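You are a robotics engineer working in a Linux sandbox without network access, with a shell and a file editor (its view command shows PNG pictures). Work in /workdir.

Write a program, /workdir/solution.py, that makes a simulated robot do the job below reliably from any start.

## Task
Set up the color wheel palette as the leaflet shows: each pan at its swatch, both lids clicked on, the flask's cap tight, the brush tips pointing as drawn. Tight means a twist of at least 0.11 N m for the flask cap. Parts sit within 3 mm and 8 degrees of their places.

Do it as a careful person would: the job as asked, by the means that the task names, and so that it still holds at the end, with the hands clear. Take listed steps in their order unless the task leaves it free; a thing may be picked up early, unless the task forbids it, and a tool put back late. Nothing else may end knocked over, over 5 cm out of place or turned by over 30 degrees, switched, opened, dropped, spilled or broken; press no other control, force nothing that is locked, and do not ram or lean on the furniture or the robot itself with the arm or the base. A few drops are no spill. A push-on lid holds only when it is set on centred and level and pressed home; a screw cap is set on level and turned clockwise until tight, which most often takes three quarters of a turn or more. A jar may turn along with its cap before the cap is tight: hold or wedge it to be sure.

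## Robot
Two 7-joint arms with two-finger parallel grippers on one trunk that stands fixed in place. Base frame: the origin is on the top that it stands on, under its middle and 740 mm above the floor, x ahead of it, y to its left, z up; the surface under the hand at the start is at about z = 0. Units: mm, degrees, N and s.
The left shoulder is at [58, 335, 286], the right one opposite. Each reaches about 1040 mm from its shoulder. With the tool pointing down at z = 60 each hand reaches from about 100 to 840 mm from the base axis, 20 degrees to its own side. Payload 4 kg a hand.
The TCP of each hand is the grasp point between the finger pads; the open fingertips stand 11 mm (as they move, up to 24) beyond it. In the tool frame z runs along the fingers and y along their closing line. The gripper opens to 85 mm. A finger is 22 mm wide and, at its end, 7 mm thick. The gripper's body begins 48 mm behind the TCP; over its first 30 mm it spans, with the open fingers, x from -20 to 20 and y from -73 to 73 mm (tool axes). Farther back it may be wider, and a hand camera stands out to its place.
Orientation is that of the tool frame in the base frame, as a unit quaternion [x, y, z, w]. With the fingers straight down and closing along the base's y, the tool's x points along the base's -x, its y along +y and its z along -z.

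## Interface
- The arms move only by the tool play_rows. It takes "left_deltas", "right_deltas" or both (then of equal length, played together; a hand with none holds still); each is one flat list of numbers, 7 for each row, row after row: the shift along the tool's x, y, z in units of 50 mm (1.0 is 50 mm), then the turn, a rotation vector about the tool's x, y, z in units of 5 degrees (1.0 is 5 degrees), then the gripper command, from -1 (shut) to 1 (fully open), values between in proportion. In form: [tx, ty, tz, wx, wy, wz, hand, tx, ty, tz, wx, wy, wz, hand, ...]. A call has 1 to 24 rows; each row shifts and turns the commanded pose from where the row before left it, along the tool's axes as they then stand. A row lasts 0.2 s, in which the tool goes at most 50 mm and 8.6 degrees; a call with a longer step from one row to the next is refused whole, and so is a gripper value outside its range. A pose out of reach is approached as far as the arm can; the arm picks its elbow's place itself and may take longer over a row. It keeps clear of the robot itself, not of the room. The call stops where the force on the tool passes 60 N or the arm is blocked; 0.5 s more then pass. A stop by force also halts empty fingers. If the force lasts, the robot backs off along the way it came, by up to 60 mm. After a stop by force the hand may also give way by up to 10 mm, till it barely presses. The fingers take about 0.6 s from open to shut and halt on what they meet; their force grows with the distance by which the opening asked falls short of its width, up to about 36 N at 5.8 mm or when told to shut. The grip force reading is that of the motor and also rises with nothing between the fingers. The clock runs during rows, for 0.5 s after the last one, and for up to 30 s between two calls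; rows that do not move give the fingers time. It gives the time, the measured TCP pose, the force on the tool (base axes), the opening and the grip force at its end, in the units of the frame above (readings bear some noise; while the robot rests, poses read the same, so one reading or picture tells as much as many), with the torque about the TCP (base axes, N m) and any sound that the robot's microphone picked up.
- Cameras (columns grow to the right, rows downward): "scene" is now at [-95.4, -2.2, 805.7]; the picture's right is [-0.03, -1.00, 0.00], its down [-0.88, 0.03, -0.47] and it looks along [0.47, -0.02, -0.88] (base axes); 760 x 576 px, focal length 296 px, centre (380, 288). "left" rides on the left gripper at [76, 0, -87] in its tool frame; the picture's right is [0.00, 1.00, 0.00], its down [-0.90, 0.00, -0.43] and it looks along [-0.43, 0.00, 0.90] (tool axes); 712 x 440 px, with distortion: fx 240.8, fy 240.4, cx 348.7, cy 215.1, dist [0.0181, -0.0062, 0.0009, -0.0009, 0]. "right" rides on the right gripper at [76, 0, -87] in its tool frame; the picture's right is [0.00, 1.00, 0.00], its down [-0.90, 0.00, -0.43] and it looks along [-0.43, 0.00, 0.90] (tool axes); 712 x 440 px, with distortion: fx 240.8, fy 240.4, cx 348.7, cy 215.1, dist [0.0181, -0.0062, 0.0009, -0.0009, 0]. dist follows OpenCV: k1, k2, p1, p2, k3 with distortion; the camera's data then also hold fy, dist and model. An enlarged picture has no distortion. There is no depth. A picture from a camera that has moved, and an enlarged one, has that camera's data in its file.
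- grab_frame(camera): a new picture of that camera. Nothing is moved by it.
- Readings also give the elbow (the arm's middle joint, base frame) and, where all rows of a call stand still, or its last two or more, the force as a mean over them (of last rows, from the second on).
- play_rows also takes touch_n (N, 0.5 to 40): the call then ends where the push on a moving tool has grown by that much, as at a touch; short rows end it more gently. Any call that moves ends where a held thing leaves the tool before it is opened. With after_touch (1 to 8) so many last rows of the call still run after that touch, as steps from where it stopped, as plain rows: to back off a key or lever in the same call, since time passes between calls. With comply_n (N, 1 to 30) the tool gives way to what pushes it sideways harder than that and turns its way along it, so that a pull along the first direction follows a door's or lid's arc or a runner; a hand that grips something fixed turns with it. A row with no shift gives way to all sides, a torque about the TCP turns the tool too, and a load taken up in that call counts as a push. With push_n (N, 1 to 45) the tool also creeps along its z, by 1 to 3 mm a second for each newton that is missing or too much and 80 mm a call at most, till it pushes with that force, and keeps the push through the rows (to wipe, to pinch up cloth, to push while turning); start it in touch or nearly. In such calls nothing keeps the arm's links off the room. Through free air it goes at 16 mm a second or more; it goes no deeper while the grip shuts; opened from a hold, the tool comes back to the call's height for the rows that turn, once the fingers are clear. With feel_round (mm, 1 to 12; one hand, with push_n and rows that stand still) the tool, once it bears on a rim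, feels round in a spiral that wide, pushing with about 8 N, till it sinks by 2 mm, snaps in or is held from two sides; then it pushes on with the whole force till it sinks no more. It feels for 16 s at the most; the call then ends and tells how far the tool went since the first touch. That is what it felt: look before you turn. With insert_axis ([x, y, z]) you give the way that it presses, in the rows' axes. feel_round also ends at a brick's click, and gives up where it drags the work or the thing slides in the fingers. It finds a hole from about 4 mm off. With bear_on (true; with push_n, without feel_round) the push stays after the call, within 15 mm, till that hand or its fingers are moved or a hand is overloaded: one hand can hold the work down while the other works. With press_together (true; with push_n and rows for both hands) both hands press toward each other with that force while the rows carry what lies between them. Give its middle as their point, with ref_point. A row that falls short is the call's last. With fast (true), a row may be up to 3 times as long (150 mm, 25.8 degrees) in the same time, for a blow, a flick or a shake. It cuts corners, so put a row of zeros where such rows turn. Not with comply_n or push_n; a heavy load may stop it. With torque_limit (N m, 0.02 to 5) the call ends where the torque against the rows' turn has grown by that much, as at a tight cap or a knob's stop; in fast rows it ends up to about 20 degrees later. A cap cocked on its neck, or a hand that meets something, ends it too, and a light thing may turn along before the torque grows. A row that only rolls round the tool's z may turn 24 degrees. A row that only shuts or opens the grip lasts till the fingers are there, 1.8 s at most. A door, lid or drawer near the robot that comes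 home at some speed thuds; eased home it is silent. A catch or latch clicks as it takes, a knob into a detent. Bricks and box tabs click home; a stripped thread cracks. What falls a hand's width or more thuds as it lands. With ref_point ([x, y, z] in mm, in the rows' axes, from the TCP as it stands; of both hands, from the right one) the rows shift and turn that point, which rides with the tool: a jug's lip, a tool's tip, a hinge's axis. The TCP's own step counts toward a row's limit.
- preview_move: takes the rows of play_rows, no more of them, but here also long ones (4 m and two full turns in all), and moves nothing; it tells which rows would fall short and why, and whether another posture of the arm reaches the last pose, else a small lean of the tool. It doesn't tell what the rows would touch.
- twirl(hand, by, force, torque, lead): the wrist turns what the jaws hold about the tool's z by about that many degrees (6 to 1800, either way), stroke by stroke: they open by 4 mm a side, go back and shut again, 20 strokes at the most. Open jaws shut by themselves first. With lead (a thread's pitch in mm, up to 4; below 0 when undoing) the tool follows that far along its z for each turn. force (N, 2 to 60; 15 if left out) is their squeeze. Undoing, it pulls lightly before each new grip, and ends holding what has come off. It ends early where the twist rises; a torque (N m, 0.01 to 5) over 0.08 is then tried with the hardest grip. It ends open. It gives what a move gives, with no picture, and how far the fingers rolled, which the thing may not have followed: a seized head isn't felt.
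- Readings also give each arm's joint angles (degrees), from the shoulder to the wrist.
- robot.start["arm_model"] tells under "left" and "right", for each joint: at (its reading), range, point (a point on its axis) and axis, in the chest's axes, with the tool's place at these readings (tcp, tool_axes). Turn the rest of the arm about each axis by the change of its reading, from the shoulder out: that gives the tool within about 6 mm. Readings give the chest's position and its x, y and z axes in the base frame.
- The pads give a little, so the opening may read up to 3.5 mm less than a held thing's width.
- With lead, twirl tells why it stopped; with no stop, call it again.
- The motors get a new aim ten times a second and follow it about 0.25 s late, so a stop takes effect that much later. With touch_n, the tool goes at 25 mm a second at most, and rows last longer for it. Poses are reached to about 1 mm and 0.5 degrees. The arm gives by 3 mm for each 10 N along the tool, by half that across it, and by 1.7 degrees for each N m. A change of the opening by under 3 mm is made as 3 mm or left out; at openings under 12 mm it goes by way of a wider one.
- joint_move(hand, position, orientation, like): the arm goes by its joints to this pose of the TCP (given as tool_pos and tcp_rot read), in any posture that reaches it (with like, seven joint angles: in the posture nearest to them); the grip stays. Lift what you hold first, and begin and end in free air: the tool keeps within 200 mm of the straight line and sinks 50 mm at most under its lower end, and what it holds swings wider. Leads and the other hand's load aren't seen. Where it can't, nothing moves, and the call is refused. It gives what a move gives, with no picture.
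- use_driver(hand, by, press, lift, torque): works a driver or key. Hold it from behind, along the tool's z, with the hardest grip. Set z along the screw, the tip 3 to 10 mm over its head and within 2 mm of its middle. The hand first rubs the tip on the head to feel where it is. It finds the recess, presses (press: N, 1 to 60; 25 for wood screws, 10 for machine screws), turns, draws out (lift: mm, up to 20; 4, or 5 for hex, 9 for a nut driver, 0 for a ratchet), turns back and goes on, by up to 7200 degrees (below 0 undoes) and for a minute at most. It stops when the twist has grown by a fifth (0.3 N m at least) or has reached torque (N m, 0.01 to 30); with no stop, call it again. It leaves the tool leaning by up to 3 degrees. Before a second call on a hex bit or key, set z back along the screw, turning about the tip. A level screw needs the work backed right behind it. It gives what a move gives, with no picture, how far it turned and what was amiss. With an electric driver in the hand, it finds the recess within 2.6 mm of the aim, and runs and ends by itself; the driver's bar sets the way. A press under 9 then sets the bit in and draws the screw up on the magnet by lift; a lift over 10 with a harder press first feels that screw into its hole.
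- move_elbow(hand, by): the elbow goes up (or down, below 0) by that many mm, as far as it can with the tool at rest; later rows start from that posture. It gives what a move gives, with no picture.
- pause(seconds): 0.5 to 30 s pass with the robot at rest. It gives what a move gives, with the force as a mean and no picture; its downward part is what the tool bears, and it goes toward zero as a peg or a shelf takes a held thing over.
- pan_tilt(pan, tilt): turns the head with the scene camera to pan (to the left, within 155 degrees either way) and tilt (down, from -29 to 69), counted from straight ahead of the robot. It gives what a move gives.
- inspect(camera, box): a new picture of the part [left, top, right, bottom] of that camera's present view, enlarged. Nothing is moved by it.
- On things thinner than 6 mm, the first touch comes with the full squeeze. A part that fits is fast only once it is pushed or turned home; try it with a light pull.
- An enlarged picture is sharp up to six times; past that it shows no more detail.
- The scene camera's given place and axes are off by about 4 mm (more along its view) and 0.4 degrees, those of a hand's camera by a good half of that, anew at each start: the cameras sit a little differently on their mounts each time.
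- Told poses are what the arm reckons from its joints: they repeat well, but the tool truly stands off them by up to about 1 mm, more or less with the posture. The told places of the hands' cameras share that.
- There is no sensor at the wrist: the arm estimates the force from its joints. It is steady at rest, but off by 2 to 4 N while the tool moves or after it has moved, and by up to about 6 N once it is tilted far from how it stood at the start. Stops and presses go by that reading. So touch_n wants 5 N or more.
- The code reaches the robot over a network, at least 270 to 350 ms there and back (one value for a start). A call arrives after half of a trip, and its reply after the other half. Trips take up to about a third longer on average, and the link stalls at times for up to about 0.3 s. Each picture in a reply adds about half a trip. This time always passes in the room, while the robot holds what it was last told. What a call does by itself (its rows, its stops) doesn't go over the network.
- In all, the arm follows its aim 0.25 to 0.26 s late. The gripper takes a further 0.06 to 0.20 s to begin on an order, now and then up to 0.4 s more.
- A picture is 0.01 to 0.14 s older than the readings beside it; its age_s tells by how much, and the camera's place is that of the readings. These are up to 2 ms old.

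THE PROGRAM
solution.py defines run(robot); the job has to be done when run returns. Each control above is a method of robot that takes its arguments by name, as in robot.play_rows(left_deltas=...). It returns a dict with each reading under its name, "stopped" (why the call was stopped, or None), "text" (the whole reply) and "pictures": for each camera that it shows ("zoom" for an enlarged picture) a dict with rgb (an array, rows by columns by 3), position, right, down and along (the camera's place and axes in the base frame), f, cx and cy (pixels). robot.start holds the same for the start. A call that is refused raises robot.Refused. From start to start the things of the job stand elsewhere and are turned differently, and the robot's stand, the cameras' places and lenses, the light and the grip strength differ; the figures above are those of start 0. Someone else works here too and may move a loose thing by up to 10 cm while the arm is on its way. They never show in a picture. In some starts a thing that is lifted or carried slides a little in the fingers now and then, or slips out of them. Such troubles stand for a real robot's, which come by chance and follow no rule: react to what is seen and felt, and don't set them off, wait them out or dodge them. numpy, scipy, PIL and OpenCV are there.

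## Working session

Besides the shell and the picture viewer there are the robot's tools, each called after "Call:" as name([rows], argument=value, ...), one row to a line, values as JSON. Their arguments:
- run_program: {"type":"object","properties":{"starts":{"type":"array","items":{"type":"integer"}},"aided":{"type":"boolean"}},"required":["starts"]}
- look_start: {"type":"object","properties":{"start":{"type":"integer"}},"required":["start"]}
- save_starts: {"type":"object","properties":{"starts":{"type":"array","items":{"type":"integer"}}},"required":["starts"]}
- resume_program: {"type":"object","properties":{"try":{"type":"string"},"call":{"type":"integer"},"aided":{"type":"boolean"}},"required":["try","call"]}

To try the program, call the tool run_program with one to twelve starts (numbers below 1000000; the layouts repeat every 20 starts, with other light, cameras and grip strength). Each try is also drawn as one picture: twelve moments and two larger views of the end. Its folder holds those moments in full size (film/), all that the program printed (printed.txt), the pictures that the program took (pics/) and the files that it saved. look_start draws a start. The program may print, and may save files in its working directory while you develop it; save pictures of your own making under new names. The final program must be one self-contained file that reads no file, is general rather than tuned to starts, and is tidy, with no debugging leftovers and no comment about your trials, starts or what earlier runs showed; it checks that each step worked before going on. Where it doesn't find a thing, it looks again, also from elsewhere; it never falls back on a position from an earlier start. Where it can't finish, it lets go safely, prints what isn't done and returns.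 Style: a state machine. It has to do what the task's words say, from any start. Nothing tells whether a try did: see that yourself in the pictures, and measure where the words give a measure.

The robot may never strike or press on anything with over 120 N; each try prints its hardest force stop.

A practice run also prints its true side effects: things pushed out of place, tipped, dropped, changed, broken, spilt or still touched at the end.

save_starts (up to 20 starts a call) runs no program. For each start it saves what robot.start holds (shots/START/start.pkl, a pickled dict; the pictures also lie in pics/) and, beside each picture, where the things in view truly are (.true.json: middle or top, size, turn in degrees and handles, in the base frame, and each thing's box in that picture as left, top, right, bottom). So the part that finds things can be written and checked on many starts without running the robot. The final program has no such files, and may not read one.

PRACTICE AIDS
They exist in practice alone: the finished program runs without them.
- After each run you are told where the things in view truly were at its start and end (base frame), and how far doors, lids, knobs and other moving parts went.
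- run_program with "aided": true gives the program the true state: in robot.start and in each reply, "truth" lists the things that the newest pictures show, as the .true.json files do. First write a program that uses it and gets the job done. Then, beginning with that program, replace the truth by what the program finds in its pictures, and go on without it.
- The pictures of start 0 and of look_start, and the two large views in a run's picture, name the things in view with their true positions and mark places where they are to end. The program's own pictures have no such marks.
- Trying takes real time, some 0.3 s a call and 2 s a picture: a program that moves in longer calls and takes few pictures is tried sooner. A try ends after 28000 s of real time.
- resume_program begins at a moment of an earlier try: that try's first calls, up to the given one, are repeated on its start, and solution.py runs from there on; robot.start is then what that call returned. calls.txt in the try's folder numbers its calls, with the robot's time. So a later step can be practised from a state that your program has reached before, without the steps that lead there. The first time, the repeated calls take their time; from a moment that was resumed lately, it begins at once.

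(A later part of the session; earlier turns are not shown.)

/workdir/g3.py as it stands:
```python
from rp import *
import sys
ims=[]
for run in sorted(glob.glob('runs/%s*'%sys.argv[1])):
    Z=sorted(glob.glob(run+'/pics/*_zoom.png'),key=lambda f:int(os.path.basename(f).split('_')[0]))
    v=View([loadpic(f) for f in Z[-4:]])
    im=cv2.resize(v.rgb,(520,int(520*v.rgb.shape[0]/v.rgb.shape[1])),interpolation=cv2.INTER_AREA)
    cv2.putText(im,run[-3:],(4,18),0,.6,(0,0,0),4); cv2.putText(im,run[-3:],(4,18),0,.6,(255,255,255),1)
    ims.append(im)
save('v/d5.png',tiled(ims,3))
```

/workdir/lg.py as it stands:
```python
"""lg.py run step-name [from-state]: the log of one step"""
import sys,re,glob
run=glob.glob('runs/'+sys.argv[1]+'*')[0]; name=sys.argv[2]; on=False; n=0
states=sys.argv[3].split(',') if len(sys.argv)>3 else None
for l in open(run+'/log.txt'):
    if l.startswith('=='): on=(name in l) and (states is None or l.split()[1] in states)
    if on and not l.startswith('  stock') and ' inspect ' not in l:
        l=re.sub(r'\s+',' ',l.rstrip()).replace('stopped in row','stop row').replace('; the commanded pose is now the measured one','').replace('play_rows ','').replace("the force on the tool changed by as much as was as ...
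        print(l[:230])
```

Call:
run_program(starts=[300,301,302,303,304,305,307,308,310,311,312,313])

```text
start 300: the program ran to its end; ended at 990 s after 523 calls; force stops 0; side effects: none; picture: runs/031_start300/film.png
truly, at the start (base frame, mm): lemon whole pan middle [296.0, 283.0, 12.0], turned 175.0 degrees; ochre whole pan middle [240.0, 247.0, 12.0], turned 3.0 degrees; orange whole pan middle [420.0, 257.0, 12.0], turned 91.0 degrees; scarlet whole pan middle [426.0, 195.0, 12.0], turned -6.0 degrees; rose whole pan middle [349.0, 190.0, 12.0], turned -116.0 degrees; violet whole pan middle [205.0, 371.0, 6.0], turned -98.0 degrees; ultramarine whole pan middle [364.0, 247.0, 12.0], turned 0.0 degrees; turquoise whole pan middle [240.0, 195.0, 12.0], turned 5.0 degrees; sap green whole pan middle [302.0, 195.0, 12.0], turned 0.0 degrees; umber whole pan middle [240.0, 299.0, 12.0], turned 4.0 degrees; gray whole pan middle [412.0, 301.0, 12.0], turned -159.0 degrees; black whole pan middle [351.0, 305.0, 12.0], turned -153.0 degrees; dipper cup middle [240.0, -220.0, 18.0], turned -90.0 degrees; dipper cup middle [155.0, -306.0, 12.0], turned 20.0 degrees; square water flask middle [383.0, -220.0, 33.0], turned -87.0 degrees; red travel brush middle [445.0, -253.0, 23.0], turned -160.0 degrees
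truly, at the end (base frame, mm): lemon whole pan middle [428.0, 23.0, 29.0], turned -179.0 degrees; ochre whole pan middle [416.0, -21.0, 29.0], turned -31.0 degrees; orange whole pan middle [385.0, -53.0, 29.0], turned 120.0 degrees; scarlet whole pan middle [340.0, -66.0, 29.0], turned 90.0 degrees; rose whole pan middle [296.0, -53.0, 29.0], turned -120.0 degrees; violet whole pan middle [264.0, -21.0, 29.0], turned -150.0 degrees; ultramarine whole pan middle [252.0, 24.0, 29.0], turned 0.0 degrees; turquoise whole pan middle [263.0, 67.0, 29.0], turned -30.0 degrees; sap green whole pan middle [296.0, 99.0, 29.0], turned -60.0 degrees; umber whole pan middle [340.0, 110.0, 29.0], turned 90.0 degrees; gray whole pan middle [383.0, 99.0, 29.0], turned -120.0 degrees; black whole pan middle [417.0, 67.0, 29.0], turned -150.0 degrees; dipper cup middle [339.0, 69.0, 35.0], turned -122.0 degrees; dipper cup middle [339.0, -24.0, 35.0], turned 28.0 degrees; square water flask middle [340.0, 23.0, 50.0], turned -91.0 degrees; red travel brush middle [328.0, -118.0, 35.0], turned 13.0 degrees
flask's cap, seat: it does not go into its seat
The palette is set up.

start 301: the program ran to its end; ended at 925 s after 458 calls; force stops 0; side effects: none; picture: runs/031_start301/film.png
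truly, at the start (base frame, mm): lemon whole pan middle [252.0, 347.0, 12.0], turned 4.0 degrees; ochre whole pan middle [190.0, 347.0, 12.0], turned 3.0 degrees; orange whole pan middle [376.0, 347.0, 12.0], turned -3.0 degrees; scarlet whole pan middle [376.0, 295.0, 12.0], turned -6.0 degrees; rose whole pan middle [314.0, 295.0, 12.0], turned 0.0 degrees; violet whole pan middle [257.0, 439.0, 9.0], turned -26.0 degrees; ultramarine whole pan middle [314.0, 347.0, 12.0], turned 0.0 degrees; turquoise whole pan middle [190.0, 295.0, 12.0], turned 5.0 degrees; sap green whole pan middle [252.0, 295.0, 12.0], turned 0.0 degrees; umber whole pan middle [193.0, 433.0, 11.0], turned -54.0 degrees; gray whole pan middle [376.0, 399.0, 12.0], turned 1.0 degrees; black whole pan middle [314.0, 399.0, 12.0], turned 2.0 degrees; dipper cup middle [299.0, -292.0, 12.0], turned 69.0 degrees; dipper cup middle [59.0, -176.0, 12.0], turned -143.0 degrees; square water flask middle [333.0, -120.0, 33.0], turned -87.0 degrees; red travel brush middle [395.0, -153.0, 23.0], turned -160.0 degrees
truly, at the end (base frame, mm): lemon whole pan middle [378.0, 123.0, 29.0], turned 0.0 degrees; ochre whole pan middle [366.0, 79.0, 29.0], turned -30.0 degrees; orange whole pan middle [335.0, 47.0, 29.0], turned -60.0 degrees; scarlet whole pan middle [290.0, 35.0, 29.0], turned 90.0 degrees; rose whole pan middle [246.0, 46.0, 29.0], turned 60.0 degrees; violet whole pan middle [213.0, 80.0, 29.0], turned -150.0 degrees; ultramarine whole pan middle [202.0, 123.0, 29.0], turned -1.0 degrees; turquoise whole pan middle [213.0, 167.0, 29.0], turned -30.0 degrees; sap green whole pan middle [246.0, 199.0, 29.0], turned -60.0 degrees; umber whole pan middle [290.0, 212.0, 29.0], turned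 90.0 degrees; gray whole pan middle [335.0, 199.0, 29.0], turned 59.0 degrees; black whole pan middle [366.0, 168.0, 29.0], turned 30.0 degrees; dipper cup middle [290.0, 76.0, 35.0], turned 41.0 degrees; dipper cup middle [290.0, 169.0, 35.0], turned -141.0 degrees; square water flask middle [290.0, 123.0, 50.0], turned -89.0 degrees; red travel brush middle [278.0, -18.0, 35.0], turned 60.0 degrees
The palette is set up.

start 302: the program ran to its end; ended at 1029 s after 516 calls; force stops 0; side effects: none; picture: runs/031_start302/film.png
truly, at the start (base frame, mm): lemon whole pan middle [315.0, 294.0, 12.0], turned -16.0 degrees; ochre whole pan middle [240.0, 297.0, 12.0], turned 3.0 degrees; orange whole pan middle [426.0, 297.0, 12.0], turned -3.0 degrees; scarlet whole pan middle [426.0, 245.0, 12.0], turned -6.0 degrees; rose whole pan middle [364.0, 245.0, 12.0], turned 0.0 degrees; violet whole pan middle [278.0, 422.0, 6.0], turned 163.0 degrees; ultramarine whole pan middle [364.0, 297.0, 12.0], turned 0.0 degrees; turquoise whole pan middle [240.0, 245.0, 12.0], turned 5.0 degrees; sap green whole pan middle [302.0, 245.0, 12.0], turned 0.0 degrees; umber whole pan middle [217.0, 386.0, 10.0], turned -46.0 degrees; gray whole pan middle [444.0, 356.0, 12.0], turned -172.0 degrees; black whole pan middle [354.0, 355.0, 12.0], turned -167.0 degrees; dipper cup middle [115.0, -161.0, 12.0], turned 63.0 degrees; dipper cup middle [110.0, -252.0, 12.0], turned 102.0 degrees; square water flask middle [383.0, -170.0, 33.0], turned -87.0 degrees; red travel brush middle [445.0, -203.0, 23.0], turned -156.0 degrees
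truly, at the end (base frame, mm): lemon whole pan middle [428.0, 74.0, 29.0], turned 0.0 degrees; ochre whole pan middle [416.0, 29.0, 29.0], turned -30.0 degrees; orange whole pan middle [384.0, -3.0, 29.0], turned -60.0 degrees; scarlet whole pan middle [340.0, -15.0, 29.0], turned 90.0 degrees; rose whole pan middle [295.0, -3.0, 29.0], turned 60.0 degrees; violet whole pan middle [263.0, 29.0, 29.0], turned -150.0 degrees; ultramarine whole pan middle [252.0, 73.0, 29.0], turned 0.0 degrees; turquoise whole pan middle [263.0, 117.0, 29.0], turned -29.0 degrees; sap green whole pan middle [296.0, 150.0, 29.0], turned -60.0 degrees; umber whole pan middle [340.0, 161.0, 29.0], turned -89.0 degrees; gray whole pan middle [385.0, 150.0, 29.0], turned -120.0 degrees; black whole pan middle [417.0, 117.0, 29.0], turned -150.0 degrees; dipper cup middle [340.0, 120.0, 35.0], turned 16.0 degrees; dipper cup middle [339.0, 27.0, 35.0], turned 93.0 degrees; square water flask middle [340.0, 73.0, 50.0], turned -90.0 degrees; red travel brush middle [329.0, -67.0, 35.0], turned -90.0 degrees
green brush, seat: it has slid too far in the fingers
green brush, seat: it does not go into its seat
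The palette is set up.

start 303: the program ran to its end; ended at 918 s after 451 calls; force stops 0; side effects: none; picture: runs/031_start303/film.png
truly, at the start (base frame, mm): lemon whole pan middle [250.0, 317.0, 12.0], turned 159.0 degrees; ochre whole pan middle [190.0, 297.0, 12.0], turned 3.0 degrees; orange whole pan middle [407.0, 302.0, 12.0], turned 17.0 degrees; scarlet whole pan middle [389.0, 248.0, 12.0], turned -32.0 degrees; rose whole pan middle [314.0, 245.0, 12.0], turned 0.0 degrees; violet whole pan middle [260.0, 387.0, 10.0], turned 40.0 degrees; ultramarine whole pan middle [314.0, 297.0, 12.0], turned 0.0 degrees; turquoise whole pan middle [190.0, 245.0, 12.0], turned 5.0 degrees; sap green whole pan middle [252.0, 245.0, 12.0], turned 0.0 degrees; umber whole pan middle [190.0, 349.0, 12.0], turned 4.0 degrees; gray whole pan middle [376.0, 349.0, 12.0], turned 1.0 degrees; black whole pan middle [314.0, 349.0, 12.0], turned 2.0 degrees; dipper cup middle [97.0, -167.0, 12.0], turned -128.0 degrees; dipper cup middle [94.0, -245.0, 12.0], turned 176.0 degrees; square water flask middle [333.0, -170.0, 33.0], turned -87.0 degrees; red travel brush middle [395.0, -203.0, 23.0], turned -160.0 degrees
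truly, at the end (base frame, mm): lemon whole pan middle [378.0, 73.0, 29.0], turned 180.0 degrees; ochre whole pan middle [366.0, 29.0, 29.0], turned -30.0 degrees; orange whole pan middle [333.0, -3.0, 29.0], turned -60.0 degrees; scarlet whole pan middle [291.0, -15.0, 29.0], turned -90.0 degrees; rose whole pan middle [246.0, -3.0, 29.0], turned 60.0 degrees; violet whole pan middle [214.0, 29.0, 29.0], turned -150.0 degrees; ultramarine whole pan middle [202.0, 72.0, 29.0], turned 0.0 degrees; turquoise whole pan middle [215.0, 117.0, 29.0], turned -30.0 degrees; sap green whole pan middle [247.0, 149.0, 29.0], turned -60.0 degrees; umber whole pan middle [290.0, 161.0, 29.0], turned -90.0 degrees; gray whole pan middle [334.0, 149.0, 29.0], turned 60.0 degrees; black whole pan middle [367.0, 118.0, 29.0], turned 30.0 degrees; dipper cup middle [290.0, 119.0, 35.0], turned 165.0 degrees; dipper cup middle [289.0, 27.0, 35.0], turned 137.0 degrees; square water flask middle [290.0, 73.0, 50.0], turned -89.0 degrees; red travel brush middle [278.0, -68.0, 35.0], turned 53.0 degrees
The palette is set up.

start 304: the program ran to its end; ended at 900 s after 467 calls; force stops 0; side effects: none; picture: runs/031_start304/film.png
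truly, at the start (base frame, mm): lemon whole pan middle [302.0, 247.0, 12.0], turned 4.0 degrees; ochre whole pan middle [240.0, 247.0, 12.0], turned 3.0 degrees; orange whole pan middle [426.0, 247.0, 12.0], turned -3.0 degrees; scarlet whole pan middle [426.0, 195.0, 12.0], turned -6.0 degrees; rose whole pan middle [364.0, 195.0, 12.0], turned 0.0 degrees; violet whole pan middle [313.0, 299.0, 12.0], turned -177.0 degrees; ultramarine whole pan middle [379.0, 248.0, 12.0], turned -55.0 degrees; turquoise whole pan middle [240.0, 195.0, 12.0], turned 5.0 degrees; sap green whole pan middle [302.0, 195.0, 12.0], turned 0.0 degrees; umber whole pan middle [255.0, 337.0, 9.0], turned 178.0 degrees; gray whole pan middle [426.0, 299.0, 12.0], turned 1.0 degrees; black whole pan middle [377.0, 298.0, 12.0], turned -64.0 degrees; dipper cup middle [240.0, -220.0, 18.0], turned -90.0 degrees; dipper cup middle [201.0, -279.0, 17.0], turned 67.0 degrees; square water flask middle [383.0, -220.0, 33.0], turned -87.0 degrees; red travel brush middle [445.0, -253.0, 23.0], turned -161.0 degrees
truly, at the end (base frame, mm): lemon whole pan middle [428.0, 23.0, 29.0], turned 0.0 degrees; ochre whole pan middle [416.0, -21.0, 29.0], turned -30.0 degrees; orange whole pan middle [385.0, -53.0, 29.0], turned -60.0 degrees; scarlet whole pan middle [341.0, -65.0, 29.0], turned 90.0 degrees; rose whole pan middle [296.0, -53.0, 29.0], turned 59.0 degrees; violet whole pan middle [264.0, -21.0, 29.0], turned -150.0 degrees; ultramarine whole pan middle [252.0, 22.0, 29.0], turned 0.0 degrees; turquoise whole pan middle [263.0, 67.0, 29.0], turned -30.0 degrees; sap green whole pan middle [295.0, 99.0, 29.0], turned -60.0 degrees; umber whole pan middle [340.0, 111.0, 29.0],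 turned 90.0 degrees; gray whole pan middle [384.0, 99.0, 29.0], turned 60.0 degrees; black whole pan middle [416.0, 66.0, 29.0], turned -150.0 degrees; dipper cup middle [340.0, 70.0, 35.0], turned -71.0 degrees; dipper cup middle [339.0, -23.0, 35.0], turned 80.0 degrees; square water flask middle [340.0, 23.0, 50.0], turned -89.0 degrees; red travel brush middle [328.0, -118.0, 35.0], turned 52.0 degrees
ochre pan, grasp: it is not where it was seen
The palette is set up.

start 305: the program ran to its end; ended at 1086 s after 512 calls; force stops 0; side effects: none; picture: runs/031_start305/film.png
truly, at the start (base frame, mm): lemon whole pan middle [278.0, 157.0, 12.0], turned 78.0 degrees; ochre whole pan middle [210.0, 160.0, 12.0], turned -172.0 degrees; orange whole pan middle [426.0, 147.0, 12.0], turned -3.0 degrees; scarlet whole pan middle [418.0, 78.0, 12.0], turned 103.0 degrees; rose whole pan middle [375.0, 88.0, 12.0], turned 117.0 degrees; violet whole pan middle [283.0, 269.0, 6.0], turned 85.0 degrees; ultramarine whole pan middle [364.0, 147.0, 12.0], turned 0.0 degrees; turquoise whole pan middle [240.0, 95.0, 12.0], turned 5.0 degrees; sap green whole pan middle [302.0, 95.0, 12.0], turned 0.0 degrees; umber whole pan middle [174.0, 220.0, 6.0], turned 150.0 degrees; gray whole pan middle [426.0, 199.0, 12.0], turned 1.0 degrees; black whole pan middle [364.0, 199.0, 12.0], turned 2.0 degrees; dipper cup middle [200.0, -321.0, 17.0], turned -55.0 degrees; square water flask middle [383.0, -320.0, 33.0], turned -87.0 degrees; red travel brush middle [445.0, -353.0, 23.0], turned -155.0 degrees; green travel brush middle [485.0, -356.0, 23.0], turned -95.0 degrees
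truly, at the end (base frame, mm): lemon whole pan middle [428.0, -76.0, 29.0], turned 0.0 degrees; ochre whole pan middle [416.0, -121.0, 29.0], turned 149.0 degrees; orange whole pan middle [384.0, -154.0, 29.0], turned -60.0 degrees; scarlet whole pan middle [340.0, -165.0, 29.0], turned 90.0 degrees; rose whole pan middle [297.0, -154.0, 29.0], turned 60.0 degrees; violet whole pan middle [263.0, -121.0, 29.0], turned 29.0 degrees; ultramarine whole pan middle [252.0, -76.0, 29.0], turned 0.0 degrees; turquoise whole pan middle [263.0, -33.0, 29.0], turned -30.0 degrees; sap green whole pan middle [295.0, 0.0, 29.0], turned -60.0 degrees; umber whole pan middle [340.0, 12.0, 29.0], turned 90.0 degrees; gray whole pan middle [384.0, -1.0, 29.0], turned 60.0 degrees; black whole pan middle [417.0, -32.0, 29.0], turned 31.0 degrees; dipper cup middle [340.0, -31.0, 35.0], turned -87.0 degrees; dipper cup middle [340.0, -124.0, 35.0], turned -107.0 degrees; square water flask middle [340.0, -77.0, 50.0], turned -90.0 degrees; red travel brush middle [328.0, -218.0, 35.0], turned 58.0 degrees
orange pan, grasp: it is not where it was seen
The palette is set up.

start 307: the program ran to its end; ended at 960 s after 479 calls; force stops 0; side effects: none; picture: runs/031_start307/film.png
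truly, at the start (base frame, mm): lemon whole pan middle [302.0, 347.0, 12.0], turned 4.0 degrees; ochre whole pan middle [240.0, 347.0, 12.0], turned 3.0 degrees; orange whole pan middle [426.0, 347.0, 12.0], turned -3.0 degrees; scarlet whole pan middle [445.0, 280.0, 12.0], turned 121.0 degrees; rose whole pan middle [373.0, 300.0, 12.0], turned 57.0 degrees; violet whole pan middle [280.0, 440.0, 9.0], turned 115.0 degrees; ultramarine whole pan middle [364.0, 347.0, 12.0], turned 0.0 degrees; turquoise whole pan middle [240.0, 295.0, 12.0], turned 5.0 degrees; sap green whole pan middle [302.0, 295.0, 12.0], turned 0.0 degrees; gray whole pan middle [426.0, 399.0, 12.0], turned 1.0 degrees; black whole pan middle [364.0, 399.0, 12.0], turned 2.0 degrees; dipper cup middle [90.0, -125.0, 12.0], turned -145.0 degrees; dipper cup middle [100.0, -204.0, 12.0], turned 63.0 degrees; square water flask middle [383.0, -120.0, 33.0], turned -87.0 degrees; red travel brush middle [445.0, -153.0, 23.0], turned -155.0 degrees; green travel brush middle [485.0, -156.0, 23.0], turned -95.0 degrees
truly, at the end (base frame, mm): lemon whole pan middle [429.0, 124.0, 29.0], turned 0.0 degrees; ochre whole pan middle [416.0, 80.0, 29.0], turned -30.0 degrees; orange whole pan middle [384.0, 47.0, 29.0], turned -60.0 degrees; scarlet whole pan middle [340.0, 36.0, 29.0], turned 90.0 degrees; rose whole pan middle [296.0, 47.0, 29.0], turned 60.0 degrees; violet whole pan middle [264.0, 79.0, 29.0], turned -150.0 degrees; ultramarine whole pan middle [252.0, 123.0, 29.0], turned 0.0 degrees; turquoise whole pan middle [264.0, 167.0, 29.0], turned -30.0 degrees; sap green whole pan middle [295.0, 200.0, 29.0], turned -60.0 degrees; umber whole pan middle [340.0, 212.0, 29.0],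 turned -91.0 degrees; gray whole pan middle [384.0, 200.0, 29.0], turned 60.0 degrees; black whole pan middle [416.0, 167.0, 29.0], turned 30.0 degrees; dipper cup middle [340.0, 169.0, 35.0], turned -153.0 degrees; dipper cup middle [340.0, 77.0, 35.0], turned 67.0 degrees; square water flask middle [340.0, 123.0, 50.0], turned -89.0 degrees; red travel brush middle [329.0, -18.0, 35.0], turned 71.0 degrees
ochre pan, grasp: it is not where it was seen
The palette is set up.

start 308: the program ran to its end; ended at 1000 s after 496 calls; force stops 0; side effects: none; picture: runs/031_start308/film.png
truly, at the start (base frame, mm): lemon whole pan middle [302.0, 147.0, 12.0], turned 4.0 degrees; ochre whole pan middle [235.0, 168.0, 12.0], turned -175.0 degrees; orange whole pan middle [412.0, 161.0, 12.0], turned 20.0 degrees; scarlet whole pan middle [426.0, 95.0, 12.0], turned -6.0 degrees; rose whole pan middle [364.0, 95.0, 12.0], turned 0.0 degrees; violet whole pan middle [328.0, 273.0, 6.0], turned -109.0 degrees; ultramarine whole pan middle [364.0, 147.0, 12.0], turned 0.0 degrees; turquoise whole pan middle [240.0, 95.0, 12.0], turned 5.0 degrees; sap green whole pan middle [302.0, 95.0, 12.0], turned 0.0 degrees; umber whole pan middle [232.0, 289.0, 6.0], turned 47.0 degrees; gray whole pan middle [426.0, 199.0, 12.0], turned 1.0 degrees; black whole pan middle [364.0, 199.0, 12.0], turned 2.0 degrees; dipper cup middle [181.0, -313.0, 12.0], turned -48.0 degrees; square water flask middle [383.0, -320.0, 33.0], turned -87.0 degrees; red travel brush middle [445.0, -353.0, 23.0], turned -155.0 degrees; green travel brush middle [485.0, -356.0, 23.0], turned -95.0 degrees
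truly, at the end (base frame, mm): lemon whole pan middle [427.0, -77.0, 29.0], turned 0.0 degrees; ochre whole pan middle [417.0, -121.0, 29.0], turned 150.0 degrees; orange whole pan middle [383.0, -153.0, 29.0], turned -61.0 degrees; scarlet whole pan middle [340.0, -165.0, 29.0], turned 90.0 degrees; rose whole pan middle [297.0, -153.0, 29.0], turned 60.0 degrees; violet whole pan middle [264.0, -121.0, 29.0], turned -150.0 degrees; ultramarine whole pan middle [252.0, -76.0, 29.0], turned 0.0 degrees; turquoise whole pan middle [264.0, -32.0, 29.0], turned -30.0 degrees; sap green whole pan middle [297.0, 0.0, 29.0], turned -60.0 degrees; umber whole pan middle [340.0, 12.0, 29.0], turned 91.0 degrees; gray whole pan middle [384.0, -1.0, 29.0], turned 60.0 degrees; black whole pan middle [416.0, -33.0, 29.0], turned 30.0 degrees; dipper cup middle [340.0, -31.0, 35.0], turned -38.0 degrees; dipper cup middle [340.0, -123.0, 35.0], turned -150.0 degrees; square water flask middle [340.0, -76.0, 50.0], turned -90.0 degrees; red travel brush middle [329.0, -217.0, 35.0], turned 52.0 degrees
red brush, grasp: it lies otherwise than it seemed
The palette is set up.

start 310: the program ran to its end; ended at 1107 s after 517 calls; force stops 0; side effects: none; picture: runs/031_start310/film.png
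truly, at the start (base frame, mm): lemon whole pan middle [252.0, 197.0, 12.0], turned 4.0 degrees; ochre whole pan middle [190.0, 197.0, 12.0], turned 3.0 degrees; orange whole pan middle [376.0, 197.0, 12.0], turned -3.0 degrees; scarlet whole pan middle [376.0, 145.0, 12.0], turned -6.0 degrees; rose whole pan middle [327.0, 123.0, 12.0], turned 10.0 degrees; violet whole pan middle [243.0, 329.0, 6.0], turned -64.0 degrees; ultramarine whole pan middle [314.0, 197.0, 12.0], turned 0.0 degrees; turquoise whole pan middle [190.0, 145.0, 12.0], turned 5.0 degrees; sap green whole pan middle [252.0, 145.0, 12.0], turned 0.0 degrees; umber whole pan middle [168.0, 286.0, 10.0], turned 119.0 degrees; gray whole pan middle [376.0, 249.0, 12.0], turned 1.0 degrees; black whole pan middle [314.0, 249.0, 12.0], turned 2.0 degrees; dipper cup middle [208.0, -282.0, 18.0], turned -21.0 degrees; square water flask middle [348.0, -254.0, 33.0], turned -174.0 degrees; red travel brush middle [395.0, -303.0, 23.0], turned -157.0 degrees; green travel brush middle [435.0, -306.0, 23.0], turned -95.0 degrees
truly, at the end (base frame, mm): lemon whole pan middle [378.0, -27.0, 29.0], turned 0.0 degrees; ochre whole pan middle [367.0, -70.0, 29.0], turned -30.0 degrees; orange whole pan middle [334.0, -104.0, 29.0], turned -60.0 degrees; scarlet whole pan middle [290.0, -116.0, 29.0], turned 90.0 degrees; rose whole pan middle [247.0, -103.0, 29.0], turned 60.0 degrees; violet whole pan middle [213.0, -70.0, 29.0], turned -150.0 degrees; ultramarine whole pan middle [202.0, -27.0, 29.0], turned 1.0 degrees; turquoise whole pan middle [214.0, 18.0, 29.0], turned -30.0 degrees; sap green whole pan middle [247.0, 50.0, 29.0], turned -60.0 degrees; umber whole pan middle [289.0, 61.0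, 29.0], turned 90.0 degrees; gray whole pan middle [335.0, 49.0, 29.0], turned 60.0 degrees; black whole pan middle [366.0, 17.0, 29.0], turned 30.0 degrees; dipper cup middle [290.0, 19.0, 35.0], turned -47.0 degrees; dipper cup middle [290.0, -73.0, 35.0], turned 105.0 degrees; square water flask middle [290.0, -27.0, 50.0], turned -178.0 degrees; red travel brush middle [278.0, -168.0, 35.0], turned 54.0 degrees
lemon pan, grasp: it is not where it was seen
left cup's lid, grasp: it lies otherwise than it seemed
left cup's lid, grasp: it lies otherwise than it seemed
The palette is set up.

start 311: the program ran to its end; ended at 885 s after 458 calls; force stops 0; side effects: none; picture: runs/031_start311/film.png
truly, at the start (base frame, mm): lemon whole pan middle [302.0, 347.0, 12.0], turned 4.0 degrees; ochre whole pan middle [240.0, 347.0, 12.0], turned 3.0 degrees; orange whole pan middle [450.0, 336.0, 12.0], turned -141.0 degrees; scarlet whole pan middle [418.0, 287.0, 12.0], turned 108.0 degrees; rose whole pan middle [364.0, 295.0, 12.0], turned 0.0 degrees; violet whole pan middle [315.0, 424.0, 12.0], turned 17.0 degrees; ultramarine whole pan middle [364.0, 347.0, 12.0], turned 0.0 degrees; turquoise whole pan middle [240.0, 295.0, 12.0], turned 5.0 degrees; sap green whole pan middle [302.0, 295.0, 12.0], turned 0.0 degrees; umber whole pan middle [255.0, 440.0, 9.0], turned 133.0 degrees; gray whole pan middle [426.0, 399.0, 12.0], turned 1.0 degrees; black whole pan middle [364.0, 399.0, 12.0], turned 2.0 degrees; dipper cup middle [298.0, -289.0, 12.0], turned -85.0 degrees; dipper cup middle [158.0, -223.0, 12.0], turned 118.0 degrees; square water flask middle [398.0, -120.0, 33.0], turned 168.0 degrees; red travel brush middle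 [445.0, -153.0, 23.0], turned -159.0 degrees
truly, at the end (base frame, mm): lemon whole pan middle [428.0, 123.0, 29.0], turned 0.0 degrees; ochre whole pan middle [416.0, 79.0, 29.0], turned -30.0 degrees; orange whole pan middle [385.0, 47.0, 29.0], turned -60.0 degrees; scarlet whole pan middle [340.0, 34.0, 29.0], turned 90.0 degrees; rose whole pan middle [296.0, 46.0, 29.0], turned 60.0 degrees; violet whole pan middle [264.0, 79.0, 29.0], turned 30.0 degrees; ultramarine whole pan middle [252.0, 123.0, 29.0], turned 0.0 degrees; turquoise whole pan middle [263.0, 168.0, 29.0], turned -30.0 degrees; sap green whole pan middle [296.0, 199.0, 29.0], turned -59.0 degrees; umber whole pan middle [341.0, 211.0, 29.0], turned 90.0 degrees; gray whole pan middle [384.0, 200.0, 29.0], turned 61.0 degrees; black whole pan middle [416.0, 168.0, 29.0], turned 30.0 degrees; dipper cup middle [340.0, 77.0, 35.0], turned -76.0 degrees; dipper cup middle [340.0, 169.0, 35.0], turned 111.0 degrees; square water flask middle [340.0, 123.0, 50.0], turned -179.0 degrees; red travel brush middle [329.0, -18.0, 35.0], turned 15.0 degrees
scarlet pan, grasp: it is not where it was seen
The palette is set up.

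start 312: the program ran to its end; ended at 922 s after 466 calls; force stops 0; side effects: none; picture: runs/031_start312/film.png
truly, at the start (base frame, mm): lemon whole pan middle [302.0, 247.0, 12.0], turned 4.0 degrees; ochre whole pan middle [240.0, 247.0, 12.0], turned 3.0 degrees; orange whole pan middle [426.0, 247.0, 12.0], turned -3.0 degrees; scarlet whole pan middle [426.0, 195.0, 12.0], turned -6.0 degrees; rose whole pan middle [364.0, 180.0, 12.0], turned 0.0 degrees; violet whole pan middle [293.0, 310.0, 12.0], turned 137.0 degrees; ultramarine whole pan middle [346.0, 257.0, 12.0], turned 90.0 degrees; turquoise whole pan middle [240.0, 195.0, 12.0], turned 5.0 degrees; sap green whole pan middle [302.0, 195.0, 12.0], turned 0.0 degrees; umber whole pan middle [240.0, 299.0, 12.0], turned 4.0 degrees; gray whole pan middle [426.0, 299.0, 12.0], turned 1.0 degrees; black whole pan middle [364.0, 299.0, 12.0], turned 2.0 degrees; dipper cup middle [156.0, -219.0, 12.0], turned 145.0 degrees; dipper cup middle [168.0, -360.0, 12.0], turned -64.0 degrees; square water flask middle [383.0, -220.0, 33.0], turned -87.0 degrees; red travel brush middle [445.0, -253.0, 23.0], turned -163.0 degrees
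truly, at the end (base frame, mm): lemon whole pan middle [428.0, 23.0, 29.0], turned 0.0 degrees; ochre whole pan middle [416.0, -21.0, 29.0], turned -30.0 degrees; orange whole pan middle [384.0, -54.0, 29.0], turned -60.0 degrees; scarlet whole pan middle [341.0, -65.0, 29.0], turned 90.0 degrees; rose whole pan middle [296.0, -54.0, 29.0], turned 60.0 degrees; violet whole pan middle [264.0, -22.0, 29.0], turned -150.0 degrees; ultramarine whole pan middle [251.0, 23.0, 29.0], turned -180.0 degrees; turquoise whole pan middle [264.0, 68.0, 29.0], turned -30.0 degrees; sap green whole pan middle [296.0, 98.0, 29.0], turned -60.0 degrees; umber whole pan middle [340.0, 110.0, 29.0], turned -90.0 degrees; gray whole pan middle [385.0, 100.0, 29.0], turned 60.0 degrees; black whole pan middle [417.0, 67.0, 29.0], turned 30.0 degrees; dipper cup middle [340.0, 69.0, 35.0], turned 135.0 degrees; dipper cup middle [339.0, -23.0, 35.0], turned -43.0 degrees; square water flask middle [340.0, 23.0, 50.0], turned -89.0 degrees; red travel brush middle [328.0, -118.0, 35.0], turned 56.0 degrees
ultramarine pan, grasp: it is not where it was seen
The palette is set up.

start 313: the program ran to its end; ended at 874 s after 450 calls; force stops 0; side effects: none; picture: runs/031_start313/film.png
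truly, at the start (base frame, mm): lemon whole pan middle [302.0, 297.0, 12.0], turned 4.0 degrees; ochre whole pan middle [224.0, 295.0, 12.0], turned 103.0 degrees; orange whole pan middle [426.0, 297.0, 12.0], turned -3.0 degrees; scarlet whole pan middle [426.0, 245.0, 12.0], turned -6.0 degrees; rose whole pan middle [364.0, 245.0, 12.0], turned 0.0 degrees; violet whole pan middle [197.0, 428.0, 6.0], turned -118.0 degrees; ultramarine whole pan middle [364.0, 297.0, 12.0], turned 0.0 degrees; turquoise whole pan middle [240.0, 245.0, 12.0], turned 5.0 degrees; sap green whole pan middle [302.0, 245.0, 12.0], turned 0.0 degrees; umber whole pan middle [240.0, 349.0, 12.0], turned 4.0 degrees; gray whole pan middle [426.0, 349.0, 12.0], turned 1.0 degrees; black whole pan middle [370.0, 357.0, 12.0], turned 138.0 degrees; dipper cup middle [140.0, -164.0, 12.0], turned -91.0 degrees; dipper cup middle [246.0, -297.0, 18.0], turned 6.0 degrees; square water flask middle [383.0, -170.0, 33.0], turned -87.0 degrees; red travel brush middle [445.0, -203.0, 23.0], turned -158.0 degrees
truly, at the end (base frame, mm): lemon whole pan middle [428.0, 74.0, 29.0], turned 0.0 degrees; ochre whole pan middle [416.0, 28.0, 29.0], turned 150.0 degrees; orange whole pan middle [384.0, -3.0, 29.0], turned -59.0 degrees; scarlet whole pan middle [340.0, -16.0, 29.0], turned 90.0 degrees; rose whole pan middle [295.0, -3.0, 29.0], turned 60.0 degrees; violet whole pan middle [264.0, 29.0, 29.0], turned -150.0 degrees; ultramarine whole pan middle [252.0, 74.0, 29.0], turned 0.0 degrees; turquoise whole pan middle [264.0, 117.0, 29.0], turned -30.0 degrees; sap green whole pan middle [297.0, 149.0, 29.0], turned -60.0 degrees; umber whole pan middle [340.0, 161.0, 29.0], turned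 90.0 degrees; gray whole pan middle [385.0, 150.0, 29.0], turned 60.0 degrees; black whole pan middle [417.0, 118.0, 29.0], turned -150.0 degrees; dipper cup middle [340.0, 119.0, 35.0], turned -122.0 degrees; dipper cup middle [340.0, 26.0, 35.0], turned 8.0 degrees; square water flask middle [340.0, 73.0, 50.0], turned -90.0 degrees; red travel brush middle [329.0, -68.0, 35.0], turned 50.0 degrees
The palette is set up.
```

```bash
cd /workdir; python g3.py 031_; python lg.py 031_start300 "flask's cap" | cut -c1-170 | grep -v "wheel" | head -90
```

```text
== APPROACH flask's cap (real 667 cpu 72)
 #401 r n2 p[339.4, 21.4, 162.1] F[0.5, -0.7, -2.2] w44.9 t685
 #402 r n1 p[339.2, 21.7, 161.6] F[0.2, -1.1, -1.9] w84.7 t686
 #403 joint_move r n0 p[371.6, -321.9, 164.4] F[1.5, 0.5, 1.0] w84.7 t690
 plan SEAT right cap [ 372.29 -322.05 5.98] yaw 27.1 tilt 0.0 agr 1.00 odd 0.05 lean -0 w 28/42 spin 3 h 88 q [-52. 33. -76. 121. 40. 57. 62.]
 plan SEAT right cap [ 371.68 -321.99 5.92] yaw 58.3 tilt 0.0 agr 0.88 odd 0.04 lean -0 w 28/42 spin 2 h 88 q [-53. 33. -77. 121. 40. 57. 53.]
== GRASP flask's cap (real 676 cpu 74)
 #405 r n6 p[370.7, -321.6, 55.9] F[1.1, -0.2, 0.2] w42.2 t694
 near [ 371.52 -321.99 5.98] yaw 59.2 tilt 0.0 agr 0.79 odd 0.09 moved [-0.2 -0. 0.1] 0.0
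 #407 r n1 p[370.9, -320.8, 46.3] F[-0.1, -1.5, 0.5] w42.2 t696
 #408 r n5 {'touch_n': 7.0} p[371.2, -321.1, 28.0] F[1.4, -0.7, 1.3] w42.2 t698
 #409 r n1 p[371.0, -321.2, 33.3] F[1.0, -0.6, -1.7] w42.2 t699
 #410 r n1 p[371.0, -321.0, 33.0] F[0.9, -0.5, -1.6] w27.5 t701
== CARRY flask's cap (real 682 cpu 75)
 #411 r n7 p[371.1, -320.6, 114.6] F[1.7, -1.9, -1.4] w27.5 t703
 #412 r n15 p[336.5, 21.4, 113.5] F[0.0, -2.2, 0.3] w27.5 t707
== SEAT flask's cap (real 688 cpu 75)
 held [-1. -1.44 27.21] dr [ 0.2 -4.8 0. ] d [-1.29 -1.44 -0.04] agr 0.83
 off seat [-2.99 0.84 13. ] r[-3.1 3.8 0.4]
 #414 r n1 p[338.8, 21.6, 109.0] F[0.2, -1.4, 0.7] w27.5 t709
 #415 r n3 p[339.9, 20.7, 104.2] F[0.2, -1.0, 0.9] w27.5 t710
 held [-0.68 -1.5 27.11] dr [ 0.1 -0.8 -0. ] d [-0.97 -1.5 -0.14] agr 0.81
 off seat [-0.35 -0.39 3.48] r[ 2.5 -2.8 0.3]
 #417 r n1 p[339.1, 23.2, 109.1] F[1.7, -1.4, -0.9] w27.5 t712
 #418 r n3 p[339.5, 23.3, 104.9] F[0.0, -1.4, 0.9] w27.5 t714
 held [-1.04 -1.43 27.32] dr [ 0.1 -3.8 0. ] d [-1.33 -1.43 0.08] agr 0.81
 off seat [ 0.07 -0.2 3.65] r[-1.7 2.5 0.3]
 #420 r n1 p[340.1, 21.7, 109.3] F[-0.9, -1.5, -0.9] w27.5 t716
 #421 r n3 p[339.1, 21.5, 105.0] F[0.6, -2.2, -0.4] w27.5 t718
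 held [-0.68 -1.51 27.11] dr [ 0. -0.8 -0. ] d [-0.97 -1.51 -0.13] agr 0.79
 off seat [-0.47 0.54 4. ] r[ 1.8 -2.1 0.3]
 #423 r n1 p[339.3, 23.6, 108.9] F[-0.1, -1.5, 0.6] w27.5 t720
 #424 r n2 p[339.2, 22.6, 105.0] F[-0.3, -0.7, 0.9] w27.5 t721
 held [-1.31 -1.54 27.44] dr [-0.1 -6. -0. ] d [-1.6 -1.54 0.19] agr 0.88
 off seat [-1.12 -0.68 3.77] r[-3.5 4.1 0.2]
 #426 r n1 p[340.1, 21.2, 109.5] F[0.2, -1.7, -0.3] w27.5 t723
 #427 r n3 p[339.8, 20.9, 104.7] F[0.6, -0.3, 0.6] w27.5 t725
 held [-0.68 -1.5 27.11] dr [ 0. -0.7 0. ] d [-0.96 -1.5 -0.13] agr 0.80
 off seat [0.24 0.35 3.91] r[ 3.3 -3.7 0.2]
 #429 r n1 p[340.0, 23.6, 109.4] F[0.0, -1.9, -0.8] w27.5 t726
 #430 r n3 p[339.4, 22.5, 104.3] F[1.0, -1.2, -0.2] w27.5 t728
 held [-1.11 -1.42 27.35] dr [ 0.2 -4.6 0. ] d [-1.39 -1.42 0.11] agr 0.81
 off seat [-0.85 -0.78 3.24] r[-2.3 3.3 0.1]
 #432 r n1 p[338.9, 21.3, 109.4] F[0.9, -0.1, -1.1] w27.5 t730
 #433 r n3 p[339.3, 22.1, 105.1] F[0.9, 0.5, 1.4] w27.5 t732
 held [-0.73 -1.47 27.15] dr [-0. -0.9 -0. ] d [-1.02 -1.47 -0.09] agr 0.79
 off seat [0.01 0.38 4.29] r[ 2.1 -2.4 0.2]
 #435 r n1 p[339.2, 23.6, 109.0] F[0.5, -1.3, -0.8] w27.5 t734
 #436 r n3 p[339.2, 23.0, 104.8] F[0.5, -0.4, 1.0] w27.5 t735
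 held [-0.95 -1.4 27.21] dr [ 0.2 -4.8 0. ] d [-1.24 -1.4 -0.04] agr 0.82
 off seat [-0.38 -0.38 3.68] r[-2.3 3.3 0.2]
 #438 r n1 p[339.5, 21.4, 109.8] F[0.5, -0.8, -0.3] w27.5 t737
 #439 r n3 p[339.3, 21.8, 105.2] F[-0.4, -0.6, 0.9] w27.5 t739
 held [-0.71 -1.5 27.14] dr [ 0. -0.8 -0. ] d [-0.99 -1.5 -0.1 ] agr 0.79
 off seat [0.39 0.44 4.12] r[ 2.4 -3. 0.3]
 #441 r n1 p[339.8, 22.8, 108.9] F[0.1, -0.5, -0.1] w27.5 t741
 #442 r n2 p[337.9, 22.7, 104.5] F[0.5, -1.5, 0.9] w27.5 t742
!! SETBACK SEAT it does not go into its seat
== RECOVER flask's cap (real 733 cpu 80)
 #443 r n1 p[338.2, 22.8, 114.2] F[0.9, -1.0, -1.7] w27.5 t743
 #444 r n14 p[371.1, -322.9, 114.6] F[0.5, -0.7, 0.1] w27.5 t747
 #445 r n1 p[371.1, -322.1, 114.9] F[0.5, -0.6, 0.2] w27.5 t748
 #446 r n24 {'touch_n': 7.0} p[371.0, -322.3, 45.2] F[0.0, -0.5, 1.1] w27.5 t753
 #447 r n7 {'touch_n': 7.0} p[371.0, -322.6, 33.0] F[0.6, -0.6, 1.1] w27.5 t756 stop row 7 (right hand): TOUCH
 #448 r n1 p[371.1, -322.6, 33.0] F[0.7, -0.6, 0.7] w34.7 t757
 #449 r n4 p[370.4, -322.5, 162.7] F[0.8, -1.3, -1.6] w34.7 t759
 #450 r n1 p[370.6, -322.8, 162.9] F[1.2, -0.2, -1.2] w85.3 t760
== SEARCH flask's cap (real 748 cpu 80)
 #451 joint_move r n0 p[299.5, -249.8, 219.9] F[1.0, -0.9, 0.6] w85.3 t772
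== CHOOSE flask's cap (real 760 cpu 84)
== APPROACH flask's cap (real 760 cpu 84)
 #456 joint_move r n0 p[370.2, -323.4, 163.6] F[0.4, -0.4, -0.3] w85.3 t780
 plan SEAT right cap [ 370.32 -323.59 5.95] yaw 19.8 tilt 0.0 agr 0.99 odd 0.04 lean -0 w 28/42 spin 10 h 88 q [-53. 33. -77. 121. 40. 57. -86.]
 plan SEAT right cap [ 370.32 -323.59 5.95] yaw 19.8 tilt 0.0 agr 0.89 odd 0.04 lean -0 w 28/42 spin 10 h 88 q [-53. 33. -77. 121. 40. 57. -86.]
== GRASP flask's cap (real 765 cpu 85)
 #458 r n5 p[370.7, -322.2, 57.6] F[0.2, -0.7, -0.6] w42.5 t783
 near [ 371.11 -323.07 6.14] yaw 20.8 tilt 0.0 agr 0.79 odd 0.12 moved [0.8 0.5 0.2] 0.0
 #460 r n1 p[371.9, -321.5, 47.5] F[0.8, -0.8, 1.7] w42.5 t785
 #461 r n5 {'touch_n': 7.0} p[371.8, -322.0, 29.8] F[0.0, -2.0, 1.0] w42.5 t787
 #462 r n1 p[372.3, -322.6, 34.5] F[0.4, -0.8, -0.7] w42.5 t788
 #463 r n1 p[372.3, -322.7, 34.2] F[0.8, -0.7, -1.0] w27.5 t790
== CARRY flask's cap (real 771 cpu 86)
 #464 r n7 p[372.0, -322.5, 115.8] F[-0.6, -2.0, -1.5] w27.5 t792
 #465 r n15 p[340.5, 22.4, 117.5] F[0.3, -3.3, -0.4] w27.5 t796
== SEAT flask's cap (real 776 cpu 86)
 held [-1.03 -1.47 27.92] dr [ 0. -0.4 0. ] d [-0.14 -1.47 -0.11] agr 0.94
 off seat [ 0.33 0.33 15.25] r[ 0.4 -0.3 -0.4]
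 #467 r n1 p[340.7, 22.4, 112.3] F[0.4, -2.6, 0.1] w27.5 t798
 #468 r n3 p[339.9, 22.3, 108.4] F[1.4, -1.8, 1.8] w27.5 t799
 held [-1.03 -1.46 27.94] dr [ 0. -0.4 0. ] d [-0.14 -1.46 -0.08] agr 0.94
```

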